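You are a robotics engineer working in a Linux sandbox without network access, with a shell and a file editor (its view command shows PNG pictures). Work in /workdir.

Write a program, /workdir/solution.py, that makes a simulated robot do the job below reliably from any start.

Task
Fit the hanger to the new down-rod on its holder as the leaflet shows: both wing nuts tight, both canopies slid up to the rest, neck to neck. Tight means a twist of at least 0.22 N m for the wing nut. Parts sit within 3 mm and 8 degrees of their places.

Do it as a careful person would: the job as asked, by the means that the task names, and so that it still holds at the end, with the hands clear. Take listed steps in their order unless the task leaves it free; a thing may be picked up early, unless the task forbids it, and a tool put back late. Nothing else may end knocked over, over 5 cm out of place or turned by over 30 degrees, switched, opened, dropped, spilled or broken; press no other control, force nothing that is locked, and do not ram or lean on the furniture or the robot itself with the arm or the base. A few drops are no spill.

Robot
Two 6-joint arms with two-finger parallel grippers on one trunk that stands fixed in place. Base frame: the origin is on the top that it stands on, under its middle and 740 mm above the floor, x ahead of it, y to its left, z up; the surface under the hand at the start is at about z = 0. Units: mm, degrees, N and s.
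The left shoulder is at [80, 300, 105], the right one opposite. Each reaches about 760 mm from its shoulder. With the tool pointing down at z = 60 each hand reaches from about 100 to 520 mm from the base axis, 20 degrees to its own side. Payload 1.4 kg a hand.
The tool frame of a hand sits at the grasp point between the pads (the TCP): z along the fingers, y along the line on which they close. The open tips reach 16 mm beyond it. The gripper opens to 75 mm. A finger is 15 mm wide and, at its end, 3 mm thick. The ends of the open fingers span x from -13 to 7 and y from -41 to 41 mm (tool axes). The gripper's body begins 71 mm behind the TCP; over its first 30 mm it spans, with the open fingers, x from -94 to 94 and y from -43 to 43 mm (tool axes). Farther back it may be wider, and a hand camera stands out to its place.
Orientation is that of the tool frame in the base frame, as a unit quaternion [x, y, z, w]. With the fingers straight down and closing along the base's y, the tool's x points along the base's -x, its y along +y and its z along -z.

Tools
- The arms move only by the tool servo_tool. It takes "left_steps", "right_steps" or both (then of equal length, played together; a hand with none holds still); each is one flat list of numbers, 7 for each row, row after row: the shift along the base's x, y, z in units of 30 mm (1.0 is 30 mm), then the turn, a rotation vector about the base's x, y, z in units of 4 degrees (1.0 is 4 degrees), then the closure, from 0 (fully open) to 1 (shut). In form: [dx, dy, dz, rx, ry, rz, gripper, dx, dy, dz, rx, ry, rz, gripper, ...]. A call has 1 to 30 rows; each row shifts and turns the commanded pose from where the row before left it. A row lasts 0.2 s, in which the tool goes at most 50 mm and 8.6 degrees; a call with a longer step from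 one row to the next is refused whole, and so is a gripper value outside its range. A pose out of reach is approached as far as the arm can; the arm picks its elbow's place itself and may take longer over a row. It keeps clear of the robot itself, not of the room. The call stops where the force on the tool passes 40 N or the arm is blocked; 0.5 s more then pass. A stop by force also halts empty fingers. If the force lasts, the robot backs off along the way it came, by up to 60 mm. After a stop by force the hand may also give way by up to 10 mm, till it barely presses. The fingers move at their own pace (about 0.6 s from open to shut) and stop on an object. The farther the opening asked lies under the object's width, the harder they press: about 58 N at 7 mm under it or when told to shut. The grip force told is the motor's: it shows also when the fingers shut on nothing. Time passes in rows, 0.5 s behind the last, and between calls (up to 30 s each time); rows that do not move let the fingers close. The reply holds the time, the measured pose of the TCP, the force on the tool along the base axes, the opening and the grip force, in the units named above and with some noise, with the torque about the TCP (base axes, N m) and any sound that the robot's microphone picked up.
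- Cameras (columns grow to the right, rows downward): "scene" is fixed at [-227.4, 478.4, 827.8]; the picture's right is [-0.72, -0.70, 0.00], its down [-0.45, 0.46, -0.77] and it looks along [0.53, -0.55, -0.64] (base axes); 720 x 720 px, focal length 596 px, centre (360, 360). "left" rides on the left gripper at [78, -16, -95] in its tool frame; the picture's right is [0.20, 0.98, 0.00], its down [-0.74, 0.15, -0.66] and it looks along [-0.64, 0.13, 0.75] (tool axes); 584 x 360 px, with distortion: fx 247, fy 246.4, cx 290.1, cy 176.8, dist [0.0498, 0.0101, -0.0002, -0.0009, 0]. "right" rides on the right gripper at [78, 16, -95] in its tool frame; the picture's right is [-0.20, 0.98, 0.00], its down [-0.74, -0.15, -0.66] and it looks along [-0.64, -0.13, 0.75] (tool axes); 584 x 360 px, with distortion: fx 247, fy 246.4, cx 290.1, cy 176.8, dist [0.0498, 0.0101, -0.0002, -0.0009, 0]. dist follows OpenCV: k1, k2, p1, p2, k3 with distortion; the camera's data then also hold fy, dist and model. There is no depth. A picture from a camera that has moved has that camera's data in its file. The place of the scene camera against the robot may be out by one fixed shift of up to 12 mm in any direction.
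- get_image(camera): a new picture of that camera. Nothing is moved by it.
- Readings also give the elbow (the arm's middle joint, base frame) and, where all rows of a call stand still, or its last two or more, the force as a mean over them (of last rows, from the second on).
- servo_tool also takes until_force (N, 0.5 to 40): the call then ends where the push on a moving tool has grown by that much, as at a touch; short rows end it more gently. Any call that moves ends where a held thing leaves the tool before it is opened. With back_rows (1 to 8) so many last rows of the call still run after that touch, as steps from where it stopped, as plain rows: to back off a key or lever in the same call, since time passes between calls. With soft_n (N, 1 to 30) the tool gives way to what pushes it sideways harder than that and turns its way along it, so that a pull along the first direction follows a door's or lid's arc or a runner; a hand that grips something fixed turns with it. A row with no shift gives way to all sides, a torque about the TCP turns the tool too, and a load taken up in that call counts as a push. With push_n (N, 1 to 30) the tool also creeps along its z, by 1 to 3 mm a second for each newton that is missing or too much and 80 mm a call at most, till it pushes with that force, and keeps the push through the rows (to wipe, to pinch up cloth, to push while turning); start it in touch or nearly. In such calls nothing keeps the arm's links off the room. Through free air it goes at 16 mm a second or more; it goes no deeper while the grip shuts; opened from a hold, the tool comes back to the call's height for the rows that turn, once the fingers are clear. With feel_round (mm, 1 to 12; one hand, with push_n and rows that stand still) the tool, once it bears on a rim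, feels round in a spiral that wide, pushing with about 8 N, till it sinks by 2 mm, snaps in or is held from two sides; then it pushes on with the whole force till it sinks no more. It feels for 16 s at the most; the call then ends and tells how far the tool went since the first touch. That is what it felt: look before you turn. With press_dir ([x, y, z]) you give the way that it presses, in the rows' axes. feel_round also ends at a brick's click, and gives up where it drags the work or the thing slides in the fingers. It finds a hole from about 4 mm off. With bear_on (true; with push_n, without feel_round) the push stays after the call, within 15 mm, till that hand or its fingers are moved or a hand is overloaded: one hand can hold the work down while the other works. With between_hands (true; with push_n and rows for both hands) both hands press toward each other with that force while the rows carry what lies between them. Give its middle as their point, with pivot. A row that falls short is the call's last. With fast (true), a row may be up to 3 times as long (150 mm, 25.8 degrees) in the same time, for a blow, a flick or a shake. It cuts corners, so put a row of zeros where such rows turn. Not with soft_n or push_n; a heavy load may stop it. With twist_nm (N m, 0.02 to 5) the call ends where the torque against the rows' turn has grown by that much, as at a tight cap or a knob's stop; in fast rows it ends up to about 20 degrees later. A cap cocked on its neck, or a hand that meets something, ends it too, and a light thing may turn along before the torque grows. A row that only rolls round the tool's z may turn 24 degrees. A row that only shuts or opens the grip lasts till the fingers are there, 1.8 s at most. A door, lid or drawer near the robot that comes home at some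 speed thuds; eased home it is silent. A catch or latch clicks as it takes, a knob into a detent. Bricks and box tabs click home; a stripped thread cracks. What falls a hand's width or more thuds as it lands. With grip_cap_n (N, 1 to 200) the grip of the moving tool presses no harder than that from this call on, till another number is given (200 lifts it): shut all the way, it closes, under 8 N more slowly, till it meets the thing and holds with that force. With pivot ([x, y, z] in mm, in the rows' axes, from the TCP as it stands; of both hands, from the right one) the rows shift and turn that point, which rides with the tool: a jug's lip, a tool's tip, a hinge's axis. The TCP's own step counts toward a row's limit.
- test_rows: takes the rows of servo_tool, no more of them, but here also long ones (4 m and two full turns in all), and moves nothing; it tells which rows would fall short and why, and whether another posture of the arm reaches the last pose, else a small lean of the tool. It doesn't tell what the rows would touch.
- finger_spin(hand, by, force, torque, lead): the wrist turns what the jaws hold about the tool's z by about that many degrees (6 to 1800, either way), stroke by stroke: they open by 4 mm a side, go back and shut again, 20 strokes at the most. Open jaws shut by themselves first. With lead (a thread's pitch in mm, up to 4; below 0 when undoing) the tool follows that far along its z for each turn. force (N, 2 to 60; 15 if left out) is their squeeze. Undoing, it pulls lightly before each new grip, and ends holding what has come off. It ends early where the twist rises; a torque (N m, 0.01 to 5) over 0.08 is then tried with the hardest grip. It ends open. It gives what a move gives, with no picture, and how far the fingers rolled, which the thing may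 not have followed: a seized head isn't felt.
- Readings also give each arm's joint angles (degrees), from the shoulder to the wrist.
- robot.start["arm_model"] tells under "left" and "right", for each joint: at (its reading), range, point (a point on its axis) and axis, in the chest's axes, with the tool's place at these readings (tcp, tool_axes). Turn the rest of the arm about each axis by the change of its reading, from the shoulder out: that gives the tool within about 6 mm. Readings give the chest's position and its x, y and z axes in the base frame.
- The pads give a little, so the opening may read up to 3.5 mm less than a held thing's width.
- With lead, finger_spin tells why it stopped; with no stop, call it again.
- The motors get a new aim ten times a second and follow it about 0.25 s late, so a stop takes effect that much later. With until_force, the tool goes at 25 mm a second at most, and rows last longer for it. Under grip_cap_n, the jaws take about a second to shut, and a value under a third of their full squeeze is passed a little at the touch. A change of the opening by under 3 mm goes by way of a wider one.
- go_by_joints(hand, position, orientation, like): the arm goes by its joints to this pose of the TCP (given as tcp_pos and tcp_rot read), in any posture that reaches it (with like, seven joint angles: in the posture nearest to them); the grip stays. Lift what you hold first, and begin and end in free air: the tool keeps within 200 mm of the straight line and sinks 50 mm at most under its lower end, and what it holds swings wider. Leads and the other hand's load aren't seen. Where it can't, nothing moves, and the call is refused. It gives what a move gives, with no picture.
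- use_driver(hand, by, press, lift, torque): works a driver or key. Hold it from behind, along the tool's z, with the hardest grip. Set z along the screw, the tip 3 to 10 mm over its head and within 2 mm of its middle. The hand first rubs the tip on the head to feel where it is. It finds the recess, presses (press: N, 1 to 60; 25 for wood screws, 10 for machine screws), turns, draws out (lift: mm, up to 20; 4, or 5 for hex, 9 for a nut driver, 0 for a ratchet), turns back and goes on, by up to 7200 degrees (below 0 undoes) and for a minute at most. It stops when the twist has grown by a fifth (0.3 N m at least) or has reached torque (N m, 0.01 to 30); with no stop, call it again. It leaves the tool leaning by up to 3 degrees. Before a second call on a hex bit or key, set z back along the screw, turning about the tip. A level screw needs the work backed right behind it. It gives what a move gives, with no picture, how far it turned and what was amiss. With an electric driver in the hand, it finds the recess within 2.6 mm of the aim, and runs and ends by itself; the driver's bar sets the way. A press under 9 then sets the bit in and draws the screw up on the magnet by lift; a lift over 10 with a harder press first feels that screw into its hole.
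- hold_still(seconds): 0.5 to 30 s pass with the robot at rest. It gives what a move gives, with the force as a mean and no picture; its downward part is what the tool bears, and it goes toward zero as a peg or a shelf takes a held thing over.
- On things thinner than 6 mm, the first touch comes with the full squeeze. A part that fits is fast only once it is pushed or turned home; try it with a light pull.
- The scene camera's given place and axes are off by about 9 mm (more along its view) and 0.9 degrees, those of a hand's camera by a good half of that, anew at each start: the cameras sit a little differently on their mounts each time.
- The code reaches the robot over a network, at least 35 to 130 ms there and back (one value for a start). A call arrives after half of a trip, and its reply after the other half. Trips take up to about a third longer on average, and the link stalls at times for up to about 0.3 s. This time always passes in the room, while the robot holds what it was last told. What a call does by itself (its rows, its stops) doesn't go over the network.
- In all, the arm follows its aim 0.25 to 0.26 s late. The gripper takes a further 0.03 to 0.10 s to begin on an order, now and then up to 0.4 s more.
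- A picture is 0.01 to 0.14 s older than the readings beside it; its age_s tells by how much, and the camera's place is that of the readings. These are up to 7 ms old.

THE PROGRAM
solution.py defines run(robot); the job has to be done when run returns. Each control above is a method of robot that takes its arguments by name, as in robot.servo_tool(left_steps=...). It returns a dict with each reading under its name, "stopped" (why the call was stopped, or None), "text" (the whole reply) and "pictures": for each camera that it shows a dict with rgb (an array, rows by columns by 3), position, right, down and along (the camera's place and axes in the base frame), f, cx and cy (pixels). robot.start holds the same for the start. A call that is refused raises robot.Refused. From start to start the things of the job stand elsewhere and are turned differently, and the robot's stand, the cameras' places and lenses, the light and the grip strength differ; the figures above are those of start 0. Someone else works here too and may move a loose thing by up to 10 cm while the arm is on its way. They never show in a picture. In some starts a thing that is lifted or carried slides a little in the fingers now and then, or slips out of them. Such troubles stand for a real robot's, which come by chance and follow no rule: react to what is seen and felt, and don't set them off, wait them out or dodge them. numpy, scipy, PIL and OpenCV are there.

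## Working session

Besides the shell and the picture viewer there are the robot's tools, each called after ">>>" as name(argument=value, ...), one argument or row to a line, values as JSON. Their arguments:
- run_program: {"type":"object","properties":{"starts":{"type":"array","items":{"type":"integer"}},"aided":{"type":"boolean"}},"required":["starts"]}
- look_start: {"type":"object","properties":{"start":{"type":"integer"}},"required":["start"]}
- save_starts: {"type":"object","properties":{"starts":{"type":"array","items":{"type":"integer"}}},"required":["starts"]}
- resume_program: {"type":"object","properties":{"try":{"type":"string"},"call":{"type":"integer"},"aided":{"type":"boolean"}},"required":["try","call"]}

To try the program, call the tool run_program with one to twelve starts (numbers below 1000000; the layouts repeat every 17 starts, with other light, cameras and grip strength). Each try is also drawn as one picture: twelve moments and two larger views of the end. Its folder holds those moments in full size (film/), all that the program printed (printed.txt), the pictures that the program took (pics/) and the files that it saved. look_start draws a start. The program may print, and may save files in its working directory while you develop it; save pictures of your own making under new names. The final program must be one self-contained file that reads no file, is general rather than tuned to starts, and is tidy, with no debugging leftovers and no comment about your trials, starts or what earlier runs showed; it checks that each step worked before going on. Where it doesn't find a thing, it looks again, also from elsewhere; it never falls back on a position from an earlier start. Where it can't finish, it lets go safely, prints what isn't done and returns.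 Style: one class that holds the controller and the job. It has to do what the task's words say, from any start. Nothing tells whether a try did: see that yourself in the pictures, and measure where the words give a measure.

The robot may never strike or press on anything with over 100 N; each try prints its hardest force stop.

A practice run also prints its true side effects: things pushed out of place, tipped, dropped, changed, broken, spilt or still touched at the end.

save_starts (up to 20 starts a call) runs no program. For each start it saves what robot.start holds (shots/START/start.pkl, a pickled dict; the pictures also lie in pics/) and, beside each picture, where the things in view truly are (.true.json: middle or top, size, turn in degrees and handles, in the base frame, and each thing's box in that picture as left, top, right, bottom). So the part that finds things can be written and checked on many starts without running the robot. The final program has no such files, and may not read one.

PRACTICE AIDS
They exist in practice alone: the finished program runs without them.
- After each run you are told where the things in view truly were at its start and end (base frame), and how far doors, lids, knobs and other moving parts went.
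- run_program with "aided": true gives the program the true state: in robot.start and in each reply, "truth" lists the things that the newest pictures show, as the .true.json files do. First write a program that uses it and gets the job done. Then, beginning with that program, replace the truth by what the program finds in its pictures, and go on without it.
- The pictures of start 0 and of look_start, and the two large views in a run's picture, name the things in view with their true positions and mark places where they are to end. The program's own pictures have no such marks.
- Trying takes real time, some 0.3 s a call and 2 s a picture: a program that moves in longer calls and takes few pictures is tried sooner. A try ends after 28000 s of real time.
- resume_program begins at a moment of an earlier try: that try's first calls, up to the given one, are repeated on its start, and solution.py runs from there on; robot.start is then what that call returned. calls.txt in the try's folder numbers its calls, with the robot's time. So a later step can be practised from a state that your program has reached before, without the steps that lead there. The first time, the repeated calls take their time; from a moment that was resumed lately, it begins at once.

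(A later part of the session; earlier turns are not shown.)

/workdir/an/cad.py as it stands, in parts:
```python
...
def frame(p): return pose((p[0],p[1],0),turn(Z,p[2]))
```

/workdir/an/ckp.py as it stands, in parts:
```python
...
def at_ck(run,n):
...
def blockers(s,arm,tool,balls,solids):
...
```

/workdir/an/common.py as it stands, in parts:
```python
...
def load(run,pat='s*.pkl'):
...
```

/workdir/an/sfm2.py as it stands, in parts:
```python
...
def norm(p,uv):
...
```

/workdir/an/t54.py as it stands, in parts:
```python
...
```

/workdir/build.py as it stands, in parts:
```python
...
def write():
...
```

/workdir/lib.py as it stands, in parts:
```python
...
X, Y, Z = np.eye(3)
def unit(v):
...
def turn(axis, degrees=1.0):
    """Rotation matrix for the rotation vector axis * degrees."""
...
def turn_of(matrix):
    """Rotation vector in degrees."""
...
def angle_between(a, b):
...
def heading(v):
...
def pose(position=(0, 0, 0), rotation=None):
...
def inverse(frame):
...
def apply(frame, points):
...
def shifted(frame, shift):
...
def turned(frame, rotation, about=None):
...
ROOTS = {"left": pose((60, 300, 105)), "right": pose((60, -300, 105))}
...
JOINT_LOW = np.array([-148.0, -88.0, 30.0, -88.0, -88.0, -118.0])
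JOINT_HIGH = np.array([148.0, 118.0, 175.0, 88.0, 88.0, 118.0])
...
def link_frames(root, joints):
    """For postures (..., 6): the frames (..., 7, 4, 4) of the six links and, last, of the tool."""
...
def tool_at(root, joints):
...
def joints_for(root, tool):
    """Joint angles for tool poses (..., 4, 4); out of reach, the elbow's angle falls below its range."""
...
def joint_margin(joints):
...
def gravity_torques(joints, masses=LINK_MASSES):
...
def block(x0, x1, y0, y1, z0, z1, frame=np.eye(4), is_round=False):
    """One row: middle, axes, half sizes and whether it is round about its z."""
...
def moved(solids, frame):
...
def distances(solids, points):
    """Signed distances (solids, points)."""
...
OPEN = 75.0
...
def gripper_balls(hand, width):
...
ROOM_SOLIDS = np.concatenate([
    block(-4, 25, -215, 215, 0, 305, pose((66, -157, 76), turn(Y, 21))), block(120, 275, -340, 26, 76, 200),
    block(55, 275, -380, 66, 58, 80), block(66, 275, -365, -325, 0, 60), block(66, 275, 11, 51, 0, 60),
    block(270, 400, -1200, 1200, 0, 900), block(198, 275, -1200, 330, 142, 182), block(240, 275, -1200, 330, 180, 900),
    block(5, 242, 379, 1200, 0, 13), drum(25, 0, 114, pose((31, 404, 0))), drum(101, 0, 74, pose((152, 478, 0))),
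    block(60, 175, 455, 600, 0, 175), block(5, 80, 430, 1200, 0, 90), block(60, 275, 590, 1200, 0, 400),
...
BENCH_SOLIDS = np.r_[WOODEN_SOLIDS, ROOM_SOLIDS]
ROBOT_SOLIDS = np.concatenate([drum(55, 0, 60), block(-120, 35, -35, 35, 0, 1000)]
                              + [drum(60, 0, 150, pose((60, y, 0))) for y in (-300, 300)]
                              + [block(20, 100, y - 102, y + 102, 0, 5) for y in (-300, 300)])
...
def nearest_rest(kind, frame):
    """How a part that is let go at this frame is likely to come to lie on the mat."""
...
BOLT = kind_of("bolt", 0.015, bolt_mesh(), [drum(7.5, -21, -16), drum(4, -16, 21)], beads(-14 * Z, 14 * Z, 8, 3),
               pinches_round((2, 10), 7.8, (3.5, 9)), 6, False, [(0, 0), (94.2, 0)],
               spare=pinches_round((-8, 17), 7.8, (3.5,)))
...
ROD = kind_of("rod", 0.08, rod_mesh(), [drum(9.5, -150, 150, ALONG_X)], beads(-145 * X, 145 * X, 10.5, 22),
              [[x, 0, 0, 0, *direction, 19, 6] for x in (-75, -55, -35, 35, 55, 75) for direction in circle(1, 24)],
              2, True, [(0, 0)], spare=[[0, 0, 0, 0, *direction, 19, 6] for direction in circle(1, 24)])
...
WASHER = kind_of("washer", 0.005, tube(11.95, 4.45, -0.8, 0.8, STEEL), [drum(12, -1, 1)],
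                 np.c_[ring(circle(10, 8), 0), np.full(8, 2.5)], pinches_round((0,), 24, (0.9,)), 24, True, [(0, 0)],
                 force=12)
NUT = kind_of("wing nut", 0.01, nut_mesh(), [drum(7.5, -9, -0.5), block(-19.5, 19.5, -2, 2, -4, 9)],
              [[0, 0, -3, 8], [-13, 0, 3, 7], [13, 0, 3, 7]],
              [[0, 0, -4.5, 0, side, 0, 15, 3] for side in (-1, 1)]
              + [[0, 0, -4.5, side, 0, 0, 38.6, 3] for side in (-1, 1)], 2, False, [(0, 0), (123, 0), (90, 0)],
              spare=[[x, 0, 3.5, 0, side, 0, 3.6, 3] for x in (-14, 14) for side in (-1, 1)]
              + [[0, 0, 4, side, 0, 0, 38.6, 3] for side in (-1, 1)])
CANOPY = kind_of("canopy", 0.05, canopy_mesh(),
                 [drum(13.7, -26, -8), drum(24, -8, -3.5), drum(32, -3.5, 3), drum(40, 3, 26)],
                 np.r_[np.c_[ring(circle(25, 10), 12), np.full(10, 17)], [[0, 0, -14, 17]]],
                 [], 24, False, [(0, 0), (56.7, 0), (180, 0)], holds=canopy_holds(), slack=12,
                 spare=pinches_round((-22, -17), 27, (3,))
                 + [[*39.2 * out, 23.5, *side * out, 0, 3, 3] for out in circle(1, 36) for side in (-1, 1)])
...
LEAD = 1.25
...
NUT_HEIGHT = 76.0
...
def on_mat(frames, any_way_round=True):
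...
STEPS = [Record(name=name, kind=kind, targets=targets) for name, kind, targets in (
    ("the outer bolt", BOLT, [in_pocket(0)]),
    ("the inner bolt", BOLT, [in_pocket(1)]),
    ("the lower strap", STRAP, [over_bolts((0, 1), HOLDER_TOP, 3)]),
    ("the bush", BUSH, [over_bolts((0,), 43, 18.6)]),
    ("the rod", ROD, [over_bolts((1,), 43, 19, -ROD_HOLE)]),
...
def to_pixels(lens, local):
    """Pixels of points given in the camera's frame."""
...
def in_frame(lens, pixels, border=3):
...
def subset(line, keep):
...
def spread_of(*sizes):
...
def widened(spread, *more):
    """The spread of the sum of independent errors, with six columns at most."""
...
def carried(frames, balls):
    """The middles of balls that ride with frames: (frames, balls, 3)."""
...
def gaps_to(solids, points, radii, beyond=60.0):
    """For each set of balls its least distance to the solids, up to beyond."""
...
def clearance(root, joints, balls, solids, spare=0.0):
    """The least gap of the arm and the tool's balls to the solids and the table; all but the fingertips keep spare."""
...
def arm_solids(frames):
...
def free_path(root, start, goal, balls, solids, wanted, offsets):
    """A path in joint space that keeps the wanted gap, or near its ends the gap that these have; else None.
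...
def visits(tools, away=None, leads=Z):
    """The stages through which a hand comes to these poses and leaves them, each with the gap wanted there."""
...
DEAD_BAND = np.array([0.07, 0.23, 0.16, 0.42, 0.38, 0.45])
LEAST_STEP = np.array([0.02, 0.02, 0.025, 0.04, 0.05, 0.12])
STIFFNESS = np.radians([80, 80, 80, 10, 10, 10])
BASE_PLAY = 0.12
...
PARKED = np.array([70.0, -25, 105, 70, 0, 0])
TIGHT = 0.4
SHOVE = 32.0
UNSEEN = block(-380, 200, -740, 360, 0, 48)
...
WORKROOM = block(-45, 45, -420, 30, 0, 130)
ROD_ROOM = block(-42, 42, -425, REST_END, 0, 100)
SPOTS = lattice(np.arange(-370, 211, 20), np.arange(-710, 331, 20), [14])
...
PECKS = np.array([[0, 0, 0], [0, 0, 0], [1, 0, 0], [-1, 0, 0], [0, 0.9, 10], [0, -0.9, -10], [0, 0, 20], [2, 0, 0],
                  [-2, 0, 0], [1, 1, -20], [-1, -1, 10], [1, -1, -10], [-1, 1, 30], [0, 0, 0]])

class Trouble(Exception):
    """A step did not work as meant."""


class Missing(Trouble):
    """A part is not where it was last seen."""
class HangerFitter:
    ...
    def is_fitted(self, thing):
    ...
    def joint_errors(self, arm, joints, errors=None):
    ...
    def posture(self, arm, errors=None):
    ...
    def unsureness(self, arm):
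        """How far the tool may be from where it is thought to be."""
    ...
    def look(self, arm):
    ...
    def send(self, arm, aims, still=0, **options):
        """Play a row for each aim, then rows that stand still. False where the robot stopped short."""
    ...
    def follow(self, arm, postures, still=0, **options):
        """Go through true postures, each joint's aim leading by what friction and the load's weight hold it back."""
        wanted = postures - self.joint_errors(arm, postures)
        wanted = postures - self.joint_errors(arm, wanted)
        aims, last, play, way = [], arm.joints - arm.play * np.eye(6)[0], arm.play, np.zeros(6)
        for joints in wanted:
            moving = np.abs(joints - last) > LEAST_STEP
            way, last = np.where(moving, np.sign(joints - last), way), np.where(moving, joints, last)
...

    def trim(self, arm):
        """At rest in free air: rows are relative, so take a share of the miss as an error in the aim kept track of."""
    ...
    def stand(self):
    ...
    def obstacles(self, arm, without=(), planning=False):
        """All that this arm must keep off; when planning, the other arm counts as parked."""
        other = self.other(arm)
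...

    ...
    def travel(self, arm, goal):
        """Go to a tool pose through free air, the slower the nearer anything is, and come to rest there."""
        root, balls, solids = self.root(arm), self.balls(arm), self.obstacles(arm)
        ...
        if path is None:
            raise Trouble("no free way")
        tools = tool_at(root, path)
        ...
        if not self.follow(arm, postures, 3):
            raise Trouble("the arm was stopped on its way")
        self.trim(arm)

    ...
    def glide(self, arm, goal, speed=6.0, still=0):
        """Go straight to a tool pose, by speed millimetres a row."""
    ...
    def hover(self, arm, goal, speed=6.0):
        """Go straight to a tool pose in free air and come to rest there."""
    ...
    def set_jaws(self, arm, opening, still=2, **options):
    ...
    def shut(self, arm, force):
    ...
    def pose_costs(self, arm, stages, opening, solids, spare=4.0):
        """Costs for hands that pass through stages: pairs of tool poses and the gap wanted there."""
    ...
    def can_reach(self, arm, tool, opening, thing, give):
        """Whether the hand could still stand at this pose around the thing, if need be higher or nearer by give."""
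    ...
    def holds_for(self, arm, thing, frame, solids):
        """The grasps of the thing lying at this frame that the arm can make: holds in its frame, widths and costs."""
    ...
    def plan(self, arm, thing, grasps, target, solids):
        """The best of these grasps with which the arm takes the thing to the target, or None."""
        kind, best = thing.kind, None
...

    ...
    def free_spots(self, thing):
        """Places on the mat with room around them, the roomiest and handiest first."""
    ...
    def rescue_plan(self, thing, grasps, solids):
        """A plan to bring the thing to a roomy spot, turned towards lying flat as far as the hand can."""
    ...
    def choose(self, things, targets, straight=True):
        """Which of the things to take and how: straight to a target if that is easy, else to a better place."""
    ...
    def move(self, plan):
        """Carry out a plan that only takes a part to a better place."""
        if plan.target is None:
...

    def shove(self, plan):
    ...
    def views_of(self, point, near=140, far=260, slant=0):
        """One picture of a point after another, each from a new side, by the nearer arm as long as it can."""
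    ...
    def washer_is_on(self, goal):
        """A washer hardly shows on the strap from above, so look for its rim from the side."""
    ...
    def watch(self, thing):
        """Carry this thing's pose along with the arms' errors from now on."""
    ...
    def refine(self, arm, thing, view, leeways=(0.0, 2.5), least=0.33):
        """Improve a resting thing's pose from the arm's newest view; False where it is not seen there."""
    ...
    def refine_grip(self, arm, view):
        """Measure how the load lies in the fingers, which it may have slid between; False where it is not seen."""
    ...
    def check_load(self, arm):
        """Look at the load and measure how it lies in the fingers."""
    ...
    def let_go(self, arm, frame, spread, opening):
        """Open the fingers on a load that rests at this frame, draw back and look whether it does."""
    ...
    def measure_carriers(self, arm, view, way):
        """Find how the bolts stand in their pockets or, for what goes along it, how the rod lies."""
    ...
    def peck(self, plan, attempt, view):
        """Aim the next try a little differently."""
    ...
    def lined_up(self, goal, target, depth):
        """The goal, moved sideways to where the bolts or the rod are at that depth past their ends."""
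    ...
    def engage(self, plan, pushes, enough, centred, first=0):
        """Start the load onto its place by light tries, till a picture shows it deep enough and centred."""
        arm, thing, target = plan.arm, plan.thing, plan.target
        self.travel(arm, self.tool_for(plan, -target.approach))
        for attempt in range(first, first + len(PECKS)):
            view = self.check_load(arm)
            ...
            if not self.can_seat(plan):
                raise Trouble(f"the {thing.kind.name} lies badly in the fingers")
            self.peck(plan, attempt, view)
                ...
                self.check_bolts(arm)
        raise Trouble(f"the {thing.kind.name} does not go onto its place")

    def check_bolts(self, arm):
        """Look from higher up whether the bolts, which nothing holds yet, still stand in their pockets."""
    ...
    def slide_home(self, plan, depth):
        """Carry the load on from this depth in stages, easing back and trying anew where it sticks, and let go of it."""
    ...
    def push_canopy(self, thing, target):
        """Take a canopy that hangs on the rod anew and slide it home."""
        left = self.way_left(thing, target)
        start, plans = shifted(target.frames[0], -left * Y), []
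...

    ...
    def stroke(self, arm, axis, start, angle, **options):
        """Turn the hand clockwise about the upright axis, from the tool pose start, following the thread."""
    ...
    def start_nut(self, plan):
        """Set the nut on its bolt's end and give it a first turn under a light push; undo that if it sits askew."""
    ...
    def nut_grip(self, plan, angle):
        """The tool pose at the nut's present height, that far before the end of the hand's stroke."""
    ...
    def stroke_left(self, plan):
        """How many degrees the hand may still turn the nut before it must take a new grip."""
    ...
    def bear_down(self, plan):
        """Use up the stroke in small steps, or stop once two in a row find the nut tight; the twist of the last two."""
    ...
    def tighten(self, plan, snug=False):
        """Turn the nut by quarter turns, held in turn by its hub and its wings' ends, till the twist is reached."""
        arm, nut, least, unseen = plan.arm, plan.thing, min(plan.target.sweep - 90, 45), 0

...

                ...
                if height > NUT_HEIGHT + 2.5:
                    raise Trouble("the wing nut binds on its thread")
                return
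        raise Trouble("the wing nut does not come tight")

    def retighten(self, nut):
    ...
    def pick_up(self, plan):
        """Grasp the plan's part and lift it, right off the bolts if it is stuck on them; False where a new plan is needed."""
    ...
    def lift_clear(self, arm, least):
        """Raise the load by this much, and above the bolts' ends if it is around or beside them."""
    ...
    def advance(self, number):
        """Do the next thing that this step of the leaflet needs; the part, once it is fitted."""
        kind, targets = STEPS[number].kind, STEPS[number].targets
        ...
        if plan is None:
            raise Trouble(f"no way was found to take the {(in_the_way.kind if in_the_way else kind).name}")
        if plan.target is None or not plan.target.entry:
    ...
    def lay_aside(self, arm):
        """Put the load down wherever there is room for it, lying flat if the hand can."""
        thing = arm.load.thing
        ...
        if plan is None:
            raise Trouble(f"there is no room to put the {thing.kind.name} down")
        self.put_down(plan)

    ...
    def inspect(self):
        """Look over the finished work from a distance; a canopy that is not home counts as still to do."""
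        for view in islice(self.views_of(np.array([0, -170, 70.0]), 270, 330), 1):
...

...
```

```bash
cd /workdir; python lg.py 022_start516 0 2000 'TROUBLE|PLAN' | cut -c1-700; python - <<'E'
import pickle
s=pickle.load(open('shots/0/start.pkl','rb')); print(s['arm_model']['left']['range'])
E
python setm.py <<'E'
    def follow(self, arm, postures, still=0, **options):
        """Go through true postures, each joint's aim leading by what friction and the load's weight hold it back."""
        wanted = postures - self.joint_errors(arm, postures)
        wanted = postures - self.joint_errors(arm, wanted)
        if joint_margin(wanted[-1]) < min(joint_margin(arm.joints), 0) - 2.5:
            raise Trouble("a place is out of reach")
        aims, last, play, way = [], arm.joints - arm.play * np.eye(6)[0], arm.play, np.zeros(6)
        for joints in wanted:
            moving = np.abs(joints - last) > LEAST_STEP
            way, last = np.where(moving, np.sign(joints - last), way), np.where(moving, joints, last)
            play = way[0] * BASE_PLAY if way[0] else play
            aims.append(joints + way * DEAD_BAND + play * np.eye(6)[0])
        if arm.load:
            aims -= gravity_torques(postures, [(6, arm.load.thing.kind.mass, arm.load.grip[:3, 3])]) / STIFFNESS
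        arm.expected = tool_at(ROOTS[arm.name], wanted[-1] + play * np.eye(6)[0])
        arm.way = way  #dev
        aims = np.clip(aims, JOINT_LOW + 0.5 - ELBOW_RESERVE, JOINT_HIGH - 0.5)
        return self.send(arm, tool_at(ROOTS[arm.name], aims), still, **options)

    def obstacles(self, arm, without=(), planning=False):
        """All that this arm must keep off; when planning, the other arm counts as parked."""
        other = self.other(arm)
        loads = [held.load.thing for held in self.arms.values() if held.load]
        things = [moved(thing.kind.solids, thing.frame) for thing in self.things
                  if not any(thing is skipped for skipped in (*without, *loads))]
        links = link_frames(self.root(other), other.parked if planning else self.posture(other))
        return np.concatenate([BENCH_SOLIDS, moved(ROBOT_SOLIDS, self.stand()), arm_solids(links), *things]
                              + [UNSEEN] * (self.searching and not loads))

    def travel(self, arm, goal):
        """Go to a tool pose through free air, the slower the nearer anything is, and come to rest there."""
        root, balls, solids = self.root(arm), self.balls(arm), self.obstacles(arm)
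        end, opening = joints_for(root, goal), arm.width if arm.load else OPEN * (1 - arm.closure)
        if clearance(root, end, gripper_balls(arm.name, opening), solids)[0] < 0:
            raise Trouble("there is no room for the hand")
        path = free_path(root, self.posture(arm), end, balls, solids, 22 + self.unsureness(arm),
                         self.joint_errors(arm, arm.joints))
        if path is None:
            raise Trouble("no free way")
        tools = tool_at(root, path)
        lengths = np.linalg.norm(np.diff(carried(tools, balls), axis=0), axis=2).max(1)
        turns = np.linalg.norm(turn_of(tools[1:, :3, :3] @ tools[:-1, :3, :3].transpose(0, 2, 1)), axis=1)
        speeds = np.clip(8 + 1.2 * clearance(root, path, balls, solids), 10, 45)
        times = np.r_[0, np.cumsum(np.maximum(lengths / speeds[1:], turns / 7.5))]
        ramp = np.linspace(0, 1, int(times[-1]) + 4)[1:]
        ramp = np.cumsum(np.minimum(np.minimum(ramp, ramp[::-1]) * len(ramp) / 3, 1))
        postures = np.stack([np.interp(ramp / ramp[-1] * times[-1], times, column) for column in path.T], 1)
        if not self.follow(arm, postures, 3):
            raise Trouble("the arm was stopped on its way")
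        self.trim(arm)

    def sight_costs(self, arm, marks, tools):
        """How badly marks (poses, marks, 3) are steered from these tool poses: aslant, unseen or on a long lever."""
        cameras = tools @ arm.mount
        sights = marks - cameras[:, None, :3, 3]
        local = (marks - tools[:, None, :3, 3]) @ tools[:, :3, :3]
        seen = in_frame(arm.lens, to_pixels(arm.lens, sights @ cameras[:, :3, :3]), 30)
        seen &= (local[..., 0] > -50) | (np.abs(local[..., 1]) > 40)
        lever = np.maximum(np.linalg.norm(local - 12 * Z, axis=2) - 70, 0)
        return (6 * (1 + unit(sights)[..., 2]) + 3 * ~seen + lever / 15).mean(1)

    def plan(self, arm, thing, grasps, target, solids):
        """The best of these grasps with which the arm takes the thing to the target, or None."""
        kind, best = thing.kind, None
        goals = np.concatenate([frame @ kind.symmetries[:None if target.any_way_round else 1] for frame in target.frames])
        for width in set(grasps.widths):
            own = subset(grasps, grasps.widths == width)
            ends = (goals[:, None] @ own.holds).reshape(-1, 4, 4)
            stages = visits(ends, -target.way * (target.entry + target.approach))
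            stages += [(turned(np.eye(4), turn(Z, -angle), target.marks[0]) @ stages[0][0], 6)
                       for angle in np.arange(target.sweep, 0, -30)]
            costs = self.pose_costs(arm, stages, width + kind.slack - 2, solids)
            if target.way is Y and width > 20:
                costs += np.where(np.isfinite(self.pose_costs(arm, [(ends, 2)], width, solids)), 0, 8)
            if target.care:
                costs += target.care * self.sight_costs(arm, target.marks[None], ends)
            costs = costs.reshape(len(goals), -1) + own.costs
            goal, hold = np.unravel_index(costs.argmin(), costs.shape)
            if costs.min() < (best.cost if best else np.inf):
                best = Record(arm=arm, thing=thing, target=target, cost=costs.min(), hold=own.holds[hold], width=width,
                              opening=own.openings[hold], lead=own.leads[hold], goal=goals[goal], aside=np.zeros(3),
                              drift=np.zeros(3), twist=0.0, strokes=0, awkward=False)
        return best

    def move(self, plan):
        """Carry out a plan that only takes a part to a better place."""
        if plan.target is None:
            self.shove(plan)
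        elif self.pick_up(plan):
            if plan.awkward and np.linalg.norm(turn_of(plan.arm.load.grip @ plan.hold)) > 12:
                self.lay_aside(plan.arm)
            else:
                self.put_down(plan)

    def is_in_the_way(self, thing, kind):
        """Whether a loose part must be moved before one of this kind is fitted: for room, or to stay within reach."""
        place = thing.frame[None, :3, 3]
        if is_on_holder(thing):
            return thing.kind is not kind
        if thing.kind is CANOPY and (kind is ROD or kind is CANOPY and not self.fitted[-2]):
            return distances(ROD_ROOM, place).min() < 42
        rod = moved(ROD.solids, STEPS[4].targets[0].frames[0])
        return kind is ROD and thing.kind is not ROD and distances(rod, place).min() < 90 and not any(
            (self.holds_for(arm, thing, thing.frame, np.r_[self.obstacles(arm, [thing], True), rod]).costs < 6).any()
            for arm in self.arms.values())

    def put_down(self, plan):
        arm, thing, goal = plan.arm, plan.thing, plan.goal
        self.travel(arm, shifted(goal, 18 * Z) @ (plan.hold if plan.awkward else inverse(arm.load.grip)))
        self.refine_grip(arm, self.look(arm))
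        tool = shifted(goal, -0.7 * Z) @ inverse(arm.load.grip)
        if plan.awkward:
            tool = goal @ plan.hold
            goal = tool @ arm.load.grip
        balls = gripper_balls(arm.name, plan.width + thing.kind.slack)
        tool = shifted(tool, Z * max(0, -1 - (apply(tool, balls[:, :3])[:, 2] - balls[:, 3]).min()))
        self.glide(arm, tool, speed=3, still=2)
        thing.moves += 1
        self.let_go(arm, nearest_rest(thing.kind, goal), spread_of(2, 2, 0.3, 2, 2, 5), arm.width + thing.kind.slack)

    def can_seat(self, plan):
        """Whether the hand can bring the load home as it now lies in the fingers, well clear of the leaflet."""
        arm, tool = plan.arm, self.tool_for(plan, plan.target.entry)
        balls = gripper_balls(arm.name, arm.width)
        return (gaps_to(ROOM_SOLIDS, carried(tool[None], balls), balls[:, 3])[0] > 0
                and self.can_reach(arm, tool, arm.width + 3, plan.thing, 6))

#after lined_up
    def shortfalls(self, plan, depth):
        """The shifts that would take the part's bores home, on the line that they should have at this depth."""
        marks = apply(inverse(plan.goal), plan.target.marks)
        return apply(self.lined_up(plan.goal, plan.target, depth), marks) - apply(plan.thing.frame, marks)

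    def progress(self, plan, depth):
        """How far the part's bores have at least gone onto their places, and how far they are off them sideways."""
        way, shifts = plan.target.way, self.shortfalls(plan, depth)
        return plan.target.entry - (shifts @ way).max(), np.linalg.norm(np.cross(shifts, way), axis=1).max()

    def is_seated(self, plan):
        depth, off = self.progress(plan, plan.target.entry)
        self.say("seated?", plan.target.entry - depth, off, angle_between(plan.thing.frame[:3, 2], plan.goal[:3, 2]))  #dev
        return depth > plan.target.entry - 2.6 and off < 3.2 and angle_between(plan.thing.frame[:3, 2], plan.goal[:3, 2]) < 8

    def tool_for(self, plan, depth):
        """The tool pose to aim at so as to hold the load at this depth on its place."""
        place, target = self.lined_up(plan.goal, plan.target, depth), plan.target
        shift = (depth - target.entry) * target.way + plan.aside + plan.drift
        return shifted(place, shift) @ inverse(plan.arm.load.grip)

    def engage(self, plan, pushes, enough, centred, first=0):
        """Start the load onto its place by light tries, till a picture shows it deep enough and centred.

        Where a try strayed from its aim, the next one allows for that.
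        """
        arm, thing, target = plan.arm, plan.thing, plan.target
        self.travel(arm, self.tool_for(plan, -target.approach))
        for attempt in range(first, first + len(PECKS)):
            view = self.check_load(arm)
            self.measure_carriers(arm, view, target.way)
            if not self.can_seat(plan):
                raise Trouble(f"the {thing.kind.name} lies badly in the fingers")
            self.peck(plan, attempt, view)
            self.hover(arm, self.tool_for(plan, -4.5))
            self.check_load(arm)
            misses = []
            for push in pushes:
                self.glide(arm, self.tool_for(plan, push), speed=2.0, still=2)
                misses.append((self.shortfalls(plan, push).mean(0) + plan.aside) * (target.way == 0))
                depth, off = self.progress(plan, push)
                self.say("push", push, "depth", depth, "off", off, misses[-1])  #dev
                if depth < push - 1.9 and push < pushes[-1]:
                    break
            else:
                self.check_load(arm)
                depth, off = self.progress(plan, push)
                self.say("try", attempt, "depth", depth, "off", off)  #dev
                if depth > enough and off < centred:
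                    return attempt
            plan.drift = (plan.drift + 0.8 * (misses[0] - misses[0].clip(-0.8, 0.8))).clip(-4, 4)
            self.hover(arm, shifted(self.tool(arm), -(13 + max(depth, 0)) * target.way), speed=4)
            if attempt % 5 == 4 and not self.fitted[2] and any(self.bolts):
                self.check_bolts(arm)
        raise Trouble(f"the {thing.kind.name} does not go onto its place")

    def tighten(self, plan, snug=False):
        """Turn the nut by quarter turns, held in turn by its hub and its wings' ends, till the twist is reached."""
        arm, nut, least, unseen = plan.arm, plan.thing, min(plan.target.sweep - 90, 45), 0

        def room():
            return least + (heading(nut.frame[:3, 0]) - plan.last_yaw - least) % 90

        while plan.strokes < MOST_STROKES:
            plan.strokes += 1
            self.set_jaws(arm, 50)
            now = self.stroke_left(plan)
            if self.stroke(arm, plan.axis, self.nut_grip(plan, now), now - room() - 2, still=2):
                self.trim(arm)
            nut.spread = spread_of(0.4, 0.4, 0.4, 1, 1, 8)
            self.watch(nut)
            unseen = 0 if self.refine(arm, nut, self.look(arm), leeways=(0.0, 1.0), least=0.4) else unseen + 1
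            angle, height = room(), nut.frame[2, 3]
            self.say("nut", plan.strokes, unseen, nut.frame[:3, 3], angle)  #dev
            if abs(angle - self.stroke_left(plan)) > 4:
                self.glide(arm, self.nut_grip(plan, angle))
            self.shut(arm, NUT.force)
            if arm.width < 10 and unseen:
                raise Missing(nut)
            push = (height > NUT_HEIGHT + 6.5) * min(0.8 + plan.strokes / 5, 3)
            if not snug and self.stroke(arm, plan.axis, shifted(self.nut_grip(plan, angle), -push * Z), angle, twist_nm=0.22):
                plan.frictions.append(self.reply[arm.name + "_torque"][2])
            twist = self.bear_down(plan)
            angle -= self.stroke_left(plan)
            nut.frame = shifted(turned(nut.frame, turn(Z, -angle)), -LEAD * angle / 360 * Z)
            snug = twist > 0.13
            if twist > TIGHT:
                self.set_jaws(arm, 50)
                self.watch(None)
                self.hover(arm, shifted(self.tool(arm), 35 * Z), speed=8)
                if height > NUT_HEIGHT + 2.5:
                    raise Trouble("the wing nut binds on its thread")
                return
        raise Trouble("the wing nut does not come tight")

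    def advance(self, number):
        """Do the next thing that this step of the leaflet needs; the part, once it is fitted."""
        kind, targets = STEPS[number].kind, STEPS[number].targets
        loose = [thing for thing in self.things if not self.is_fitted(thing)]
        own = [thing for thing in loose if thing.kind is kind]
        for thing in own:
            if thing.plan:
                self.retighten(thing)
                return thing
            if thing.hanging:
                return thing if is_home(thing, targets[0]) else self.push_canopy(thing, targets[0])
        in_the_way = next((thing for thing in loose if self.is_in_the_way(thing, kind)), None)
        if in_the_way:
            plan = self.choose([in_the_way], next(step.targets for step in STEPS if step.kind is in_the_way.kind), False)
        else:
            plan = self.choose(list(filter(is_on_holder, own)) or own, targets)
        if plan is None:
            raise Trouble(f"no way was found to take the {(in_the_way.kind if in_the_way else kind).name}")
        if plan.target is None or not plan.target.entry:
            return self.move(plan)
        return self.fit_part(plan, number) if self.pick_up(plan) else None

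    def fit_part(self, plan, number):
        """Bring the held part to its place; the part, where it is then seen to be home."""
        arm, thing, kind = plan.arm, plan.thing, plan.thing.kind
        if kind is NUT:
            self.start_nut(plan)
            self.tighten(plan)
            return thing
        try:
            self.engage(plan, (2.5, 5.5), 2.7 if kind is BOLT else 3.3, 3.2)
            view = self.slide_home(plan, 5.5)
        except Trouble:
            if arm.load and kind is CANOPY:
                self.glide(arm, self.tool_for(plan, -plan.target.approach), speed=4)
            raise
        if kind is CANOPY or not self.is_seated(plan):
            return None
        self.fitted[number] = thing
        self.measure_carriers(arm, view, -Z)
        if kind is WASHER and not self.washer_is_on(plan.goal):
            raise Missing(thing)
        return thing

    def lay_aside(self, arm):
        """Put the load down wherever there is room for it, lying flat if the hand can."""
        thing, rests = arm.load.thing, arm.load.thing.kind.rests
        self.lift_clear(arm, 5)
        grasp = Record(holds=inverse(arm.load.grip)[None], widths=np.array([arm.width]), openings=np.zeros(1),
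                       leads=Z[None], costs=np.zeros(1))
        solids, spots = self.obstacles(arm), self.free_spots(thing)

        def resting(rests, count, lift):
            frames = [pose(spot + lift * Z, turn(Z, yaw)) @ rest
                      for rest in rests for spot in spots[:count] for yaw in range(0, 360, 30)]
            return frames and self.plan(arm, thing, grasp, on_mat(frames), solids)

        def plans():
            yield from (resting([rests[thing.kind is CANOPY]], 4, lift) for lift in (0, 3, 7))
            yield self.rescue_plan(thing, {arm.name: grasp, self.other(arm).name: Record(holds=[])}, {arm.name: solids})
            yield from (resting(rests, 8, lift) for lift in (0, 7, 15, 30))

        plan = next(filter(None, plans()), None)
        if plan is None:
            raise Trouble(f"there is no room to put the {thing.kind.name} down")
        self.say("PLAN aside", thing.kind.name, plan.cost, plan.awkward, plan.goal[:3, 3], plan.goal[:3, 2])  #dev
        self.put_down(plan)

    def inspect(self):
        """Look over the finished work from a distance; a canopy that is not home counts as still to do."""
        for view in islice(self.views_of(np.array([0, -170, 70.0]), 270, 330), 1):
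            for number in (-2, -1):
                canopy = self.fitted[number]
                canopy.spread = widened(canopy.spread, spread_of(0, 1.5, 0, 0, 0, 0))
                if self.refine(view.arm, canopy, view) and not is_home(canopy, STEPS[number].targets[0], 3):
                    self.fitted[number] = None

#del way_left
E
python - <<'E'
p='/workdir/src/e_job.py'; s=open(p).read()
s=s.replace("left = self.way_left(thing, target)","left = way_left(thing, target)")
s=s.replace("TIGHT = 0.4\n","ELBOW_RESERVE = np.array([0, 0, 8, 0, 0, 0])\nTIGHT = 0.4\nMOST_STROKES = 55\n")
s=s.replace("ROD_ROOM = ","HOLDER_ROOM = block(-30, 30, -230, 30, 38, 130)\nROD_ROOM = ")
s=s.replace('''class Trouble(Exception):''','''def is_on_holder(thing):
    return not (thing.hanging or thing.plan) and distances(HOLDER_ROOM, thing.frame[None, :3, 3])[0, 0] < 0


def way_left(canopy, target):
    return (target.frames[0] - canopy.frame)[1, 3]


def is_home(canopy, target, tolerance=1.9):
    """Whether a canopy is at its stop. Each push aims farther past it, so the look of a gap counts for less."""
    return way_left(canopy, target) < min(tolerance + 0.7 * canopy.pushes, 5)


class Trouble(Exception):''')
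open(p,'w').write(s)
E
grep -n "way_left\|staticmethod" src/e_job.py; python build.py; python chk.py lib.py | head
```

```text
109 PLAN bolt left 0.44 5.5 F 7.8 [0. 0. 1.] [0. 0. 55.5] 0 | 130 PLAN bolt left 1.76 5.5 F 7.8 [0. 0. 1.] [0. -64. 55.5] 0 | 219 TROUBLE Trouble the bolt does not go onto its place | 222 TROUBLE Trouble there is no room to put the bolt down | 225 TROUBLE Trouble there is no room to put the bolt down | 228 TROUBLE Trouble there is no room to put the bolt down | 231 TROUBLE Trouble there is no room to put the bolt down | 234 TROUBLE Trouble there is no room to put the bolt down | 237 TROUBLE Trouble there is no room to put the bolt down | 240 TROUBLE Trouble there is no room to put the bolt down | 243 TROUBLE Trouble there is no room to put the bolt down
[[-148.0, 173.0], [-88.0, 118.0], [0.0, 0.0], [2.0, 175.0], [-88.0, 88.0], [2.0, 178.0], [-118.0, 118.0]]
new shortfalls
new is_seated
new fit_part
43:def way_left(canopy, target):
49:    return way_left(canopy, target) < min(tolerance + 0.7 * canopy.pushes, 5)
95:    @staticmethod
228:    @staticmethod
928:    @staticmethod
1102:        left = way_left(thing, target)
unused local count in finger_balls
unused local marks in plate_with_hole
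unused local wing in nut_mesh
unused local width in canopy_holds
unused local pixels in edge_jacobian
unused local cells in proposals
unused local order in proposals
unused local spread in find_flats
unused local spread in free_path
unused local step in between
```

```bash
cd /workdir/an; ls ../runs/022_start516/ck*; cat > t57.py <<'E'
from ckp import *
s=at_ck('022_start516',222); arm=s.arms['left']; thing=arm.load.thing
print(arm.load.grip.round(2), s.searching, arm.width)
s.lift_clear=lambda *a:None; s.put_down=lambda p:print('put',p.cost,(p.goal@p.hold)[:3,2])
t0=time.time(); s.lay_aside(arm); print(time.time()-t0)
spots=s.free_spots(thing); print(spots[:4])
for yaw in range(0,360,60):
    tool=pose(spots[0],turn(Z,yaw))@BOLT.rests[0]@inverse(arm.load.grip)
    print(blockers(s,arm,tool,gripper_balls('left',15),s.obstacles(arm)))
E
python t57.py; python t54.py | cut -c1-220 | head -12
```

```text
../runs/022_start516/ck0109.pk
../runs/022_start516/ck0130.pk
../runs/022_start516/ck0219.pk
../runs/022_start516/ck0222.pk
../runs/022_start516/ck0225.pk
../runs/022_start516/ck0228.pk
../runs/022_start516/ck0231.pk
../runs/022_start516/ck0234.pk
../runs/022_start516/ck0237.pk
../runs/022_start516/ck0240.pk
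[[ 0.14 -0.55  0.82 -1.64]
 [-0.97 -0.25 -0.   -0.28]
 [ 0.21 -0.8  -0.57 17.34]
 [ 0.    0.    0.    1.  ]] False 6.4
   PLAN aside bolt 0.027060009519819975 False [-80.   -40.     5.25] [-0.86  0.5  -0.07]
put 0.027060009519819975 [ 0.44 -0.49 -0.75]
0.3118119239807129
[[-240 -140    0]
 [-280 -200    0]
 [-300 -100    0]
 [-280  -20    0]]
cinf sol43 at [-395.  134.   75.] ball303/296 [  85.  -18. -103.   20.] d-7.1 table -10.0 j [ -44.   -4.  176.  -42.   26. -161.]
c0.9 sol41 at [-498. -166.  500.] ball304/296 [  85.  -18. -103.   20.] d-23.3 table -10.0 j [-94.   9. 149.   6. -53. 110.]
cinf sol57 at [-350. -322.   41.] ball306/296 [  85.  -18. -103.   20.] d1.4 table -10.0 j [-86.  52.  81.  90. -38.  35.]
cinf sol60 at [-146. -208.    9.] ball280/296 [-84.  36. -78.  16.] d3.9 table -10.0 j [-66.  88.  14. 134.  -7.   6.]
cinf sol17 at [-135. -176.    6.] ball284/296 [-84.   0. -78.  16.] d-16.3 table -10.0 j [-45.  71.  47. 114.  24. -17.]
c0.0 sol59 at [-173.   -5.    1.] ball280/296 [-84.  36. -78.  16.] d-11.3 table -10.0 j [-28.  33. 114.  56.  52. -61.]
42 387 reach 94 [np.int64(0), np.int64(94)] free [np.int64(0), np.int64(14)] [0.36 0.36 0.41 0.59]
   z [ 0.25 -0.26 -0.93] x [ 0.07  0.97 -0.25] c0.0 sol50 at [  -0. -199.   53.] ball160/296 [ -3. -20.  10.   0.] d9.8 table 40.0 j [-42.  37.  72.  51.   2.  50.]
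   z [ 0.68 -0.26 -0.68] x [ 0.18  0.97 -0.18] c0.0 sol50 at [  -0. -199.   53.] ball12/296 [-2. 20. 13.  0.] d9.9 table 33.9 j [-50.  23. 107.   7. -20.  55.]
   z [ 0.46 -0.38 -0.8 ] x [ 0.19  0.92 -0.33] c0.0 sol50 at [  -0. -199.   53.] ball161/296 [  1. -20.  10.   0.] d10.0 table 35.3 j [-43.  23.  99.  21.  -1.  54.]
   z [-0.   -0.5  -0.87] x [-0.    0.87 -0.5 ] c0.0 sol50 at [  -0. -199.   53.] ball138/296 [-10. -20.  16.   0.] d9.7 table 45.5 j [-33.  41.  66.  57.  25.  53.]
   z [ 0.56 -0.61 -0.56] x [ 0.43  0.79 -0.43] c0.0 sol50 at [  -0. -199.   53.] ball1/296 [-6. 20. 16.  0.] d9.9 table 31.8 j [-41.  16. 124. -15.   6.  62.]
   z [ 0.18 -0.71 -0.68] x [ 0.18  0.71 -0.68] c0.0 sol50 at [  -0. -199.   53.] ball295/296 [  85.   18. -103.   20.] d-2.1 table 40.0 j [-31.  24. 100.  19.  31.  55.]
20 387 reach 105 [np.int64(0), np.int64(105)] free [np.int64(0), np.int64(16)] [0.36 0.36 0.41 0.59]
   z [-0.   -0.26 -0.97] x [-0.    0.97 -0.26] c0.0 sol50 at [  -0. -199.   53.] ball160/296 [ -3. -20.  10.   0.] d9.7 table 45.5 j [-36.  48.  50.  73.  12.  54.]
   z [-0.   -0.26 -0.97] x [-0.    0.97 -0.26] c0.0 sol50 at [  -0. -199.   53.] ball150/296 [ -2. -20.  13.   0.] d9.7 table 48.5 j [-36.  49.  47.  75.  12.  53.]
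   z [-0.   -0.38 -0.92] x [-0.    0.92 -0.38] c0.0 sol50 at [  -0. -199.   53.] ball149/296 [ -6. -20.  13.   0.] d9.7 table 45.5 j [-33.  42.  61.  64.  19.  55.]
   z [-0.   -0.5  -0.87] x [-0.    0.87 -0.5 ] c0.0 sol50 at [  -0. -199.   53.] ball138/296 [-10. -20.  16.   0.] d9.7 table 45.5 j [-31.  38.  70.  56.  26.  56.]
```

```bash
cd /workdir/an; (python plantest.py 0 1 2 3 4 5 6 7 8 > ../tmp/pt_a.txt 2>&1 &) ; python plantest.py 9 10 11 12 13 14 15 16 > ../tmp/pt_b.txt 2>&1; sleep 20; cat ../tmp/pt_a.txt ../tmp/pt_b.txt | cut -c1-420
```

```text
0 bolt l1.8>[AWK w7.8/16.8 tilt12 lean-3 lead0.0 left0]|WAY nopy r0.6> 12.9
1  nut l0.4>[AWK w38.6/47.6 tilt33 lean1 lead0.3 left0]|nopy r1.8> 12.8
2 bolt l5.1|bush l3.9>|WAY nopy r0.4>|SHOVE r-2.2 way[-1. -0.  0.] z[ 0. -0. -1.] at[-135.6 -153.5   22. ]| nut r15.8>(36s)[AWK w38.6/47.6 tilt11 lean-2 lead0.3 left70]| nut l4.0>(36s)[AWK w38.6/47.6 tilt36 lean0 lead0.0 left20]|nopy r5.3 87.2
3  nut l0.6>[AWK w3.6/12.6 tilt30 lean-6 lead0.0 left0]| nut l4.5|nopy r1.7>|nopy r2.2>[AWK w3.0/15.0 tilt37 lean36 lead0.0 left58] 15.5
4 bolt l4.2|trap l4.9|nopy r4.2> 11.4
5 WAY nopy r1.2>|WAY reel l0.6> 15.6
9  nut l0.1>[AWK w38.6/47.6 tilt27 lean-5 lead0.0 left0]|nopy r1.7>|nopy r4.8>[AWK w3.0/25.0 tilt35 lean-15 lead0.3 left56] 17.0
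10 WAY nopy r1.3>| nut r0.2>[AWK w3.6/12.6 tilt39 lean-2 lead0.0 left0]|nopy r4.9>|nopy r4.4* 14.4
11 bolt l4.2|WAY nopy r0.4>| nut l7.3>(10s) 20.4
12 reel l1.1>[AWK w40.0/49.0 tilt45 lean-8 lead0.3 left0]| nut l7.0*|nopy r1.4> 12.8
13 WAY nopy r2.2>|nopy r2.5>|nopy l2.1> 23.9
14 bolt l4.3|nopy r3.2> 11.4
15 bolt l5.1|WAY nopy r0.4>|reel l0.7>[AWK w40.0/49.0 tilt44 lean-2 lead0.3 left0]|SHOVE r-2.1 way[ 0.93 -0.36  0.  ] z[-0.  0. -1.] at[-150.79  -27.44   22.  ]| nut l4.5>| nut l3.6> 32.5
16 rod r5.1|nopy r3.2> 10.9
```

```bash
cd /workdir; sleep 15; tail -3 tmp/pt_a.txt | cut -c1-420; python lg.py 022_start512 0 2000 'PLAN|TROUBLE|found wing|any way' | cut -c1-2200; ls runs/022_start512/v07[5-9]* runs/022_start512/v08* | tr '\n' ' ' | sed 's/runs\/022_start512\///g'
```

```text
4 bolt l4.2|trap l4.9|nopy r4.2> 11.4
5 WAY nopy r1.2>|WAY reel l0.6> 15.6
6 WAY nopy r1.1>|WAY  nut l1.2>[AWK w3.6/12.6 tilt32 lean7 lead0.0 left0]|rod l5.2|nopy l2.3> 17.6
104 found wing nut [-36.95 66.41 6.31] 0.86 F | 104 found wing nut [-250.74 -9.4 8.93] 0.85 F | 104 PLAN bolt right 0.63 5.5 F 7.8 [0. 0. 1.] [0. 0. 55.5] 0 | 128 PLAN bolt left 5.33 5.5 F 7.8 [0. 0. 1.] [0. -64. 55.5] 0 | 222 TROUBLE Trouble the bolt does not go onto its place | 231 PLAN bolt right 0.58 5.5 F 7.8 [0. 0. 1.] [0. -64. 55.5] 0 | 285 PLAN strap right 0.88 36.5 F 26.0 [0. 0. 1.] [0. -32. 41.5] 0 | 312 PLAN bush right 3.22 33.5 F 13.0 [0. 0. 1.] [0. 0. 52.3] 0 | 339 PLAN canopy right 0.37 0.0 F 3.0 [0. 0. 1.] [-280. -560. 26.07] 0 | 355 PLAN rod right 0.35 33.5 F 19.0 [0. 0. 1.] [0. -199.2 52.5] 0 | 386 PLAN reel right 1.07 33.5 F 40.0 [0. 0. 1.] [0. 0. 52.] 0 | 413 PLAN shove strap right -2.35 [-1. -0. 0.] | 431 PLAN strap right 1.46 14.5 F 26.0 [0. 0. 1.] [0. -32. 63.5] 0 | 454 PLAN washer right 0.95 11.2 F 24.0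 [0. 0. 1.] [0. 0. 66.3] 0 | 462 TROUBLE Missing washer | 473 PLAN washer right 1.21 11.2 F 24.0 [0. 0. 1.] [0. 0. 66.3] 0 | 484 TROUBLE Trouble the washer has slipped | 494 PLAN washer right 0.77 11.2 F 24.0 [0. 0. 1.] [0. 0. 66.3] 0 | 503 TROUBLE Trouble the washer has slipped | 512 PLAN washer right 0.76 11.2 F 24.0 [0. 0. 1.] [0. 0. 66.3] 0 | 521 TROUBLE Trouble the washer has slipped | 530 PLAN washer right 0.76 11.2 F 24.0 [0. 0. 1.] [0. 0. 66.3] 0 | 539 TROUBLE Trouble the washer has slipped | 548 PLAN washer right 0.75 11.2 F 24.0 [0. 0. 1.] [0. 0. 66.3] 0 | 559 TROUBLE Trouble the washer has slipped | 568 PLAN washer right 0.76 11.2 F 24.0 [0. 0. 1.] [0. 0. 66.3] 0 | 577 TROUBLE Trouble the washer has slipped | 586 PLAN washer right 0.75 11.2 F 24.0 [0. 0. 1.] [0. 0. 66.3] 0 | 610 PLAN washer right 3.85 11.2 F 24.0 [0. 0. 1.] [0. -64. 66.3] 0 | 633 PLAN wing nut right 1.47 9.2 F 38.6 [0. 0. 1.] [0. -64. 76.] 150 | 794 PLAN wing nut right 16.75 0.0 T 38.6 [-0.34 0. 0.94] [-260. 60. 10.34] 0 | 810 PLAN wing nut left 4.29 0.0 T 38.6 [0. 0. 1.] [-300. 0. 12.22] 0 | 821 TROUBLE Trouble the arm was stopped on its way
v0752.pk v0758.pk v0763.pk v0768.pk v0784.pk v0796.pk v0798.pk v0803.pk v0806.pk v0810.pk v0813.pk v0815.pk v0820.pk v0823.pk 
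```

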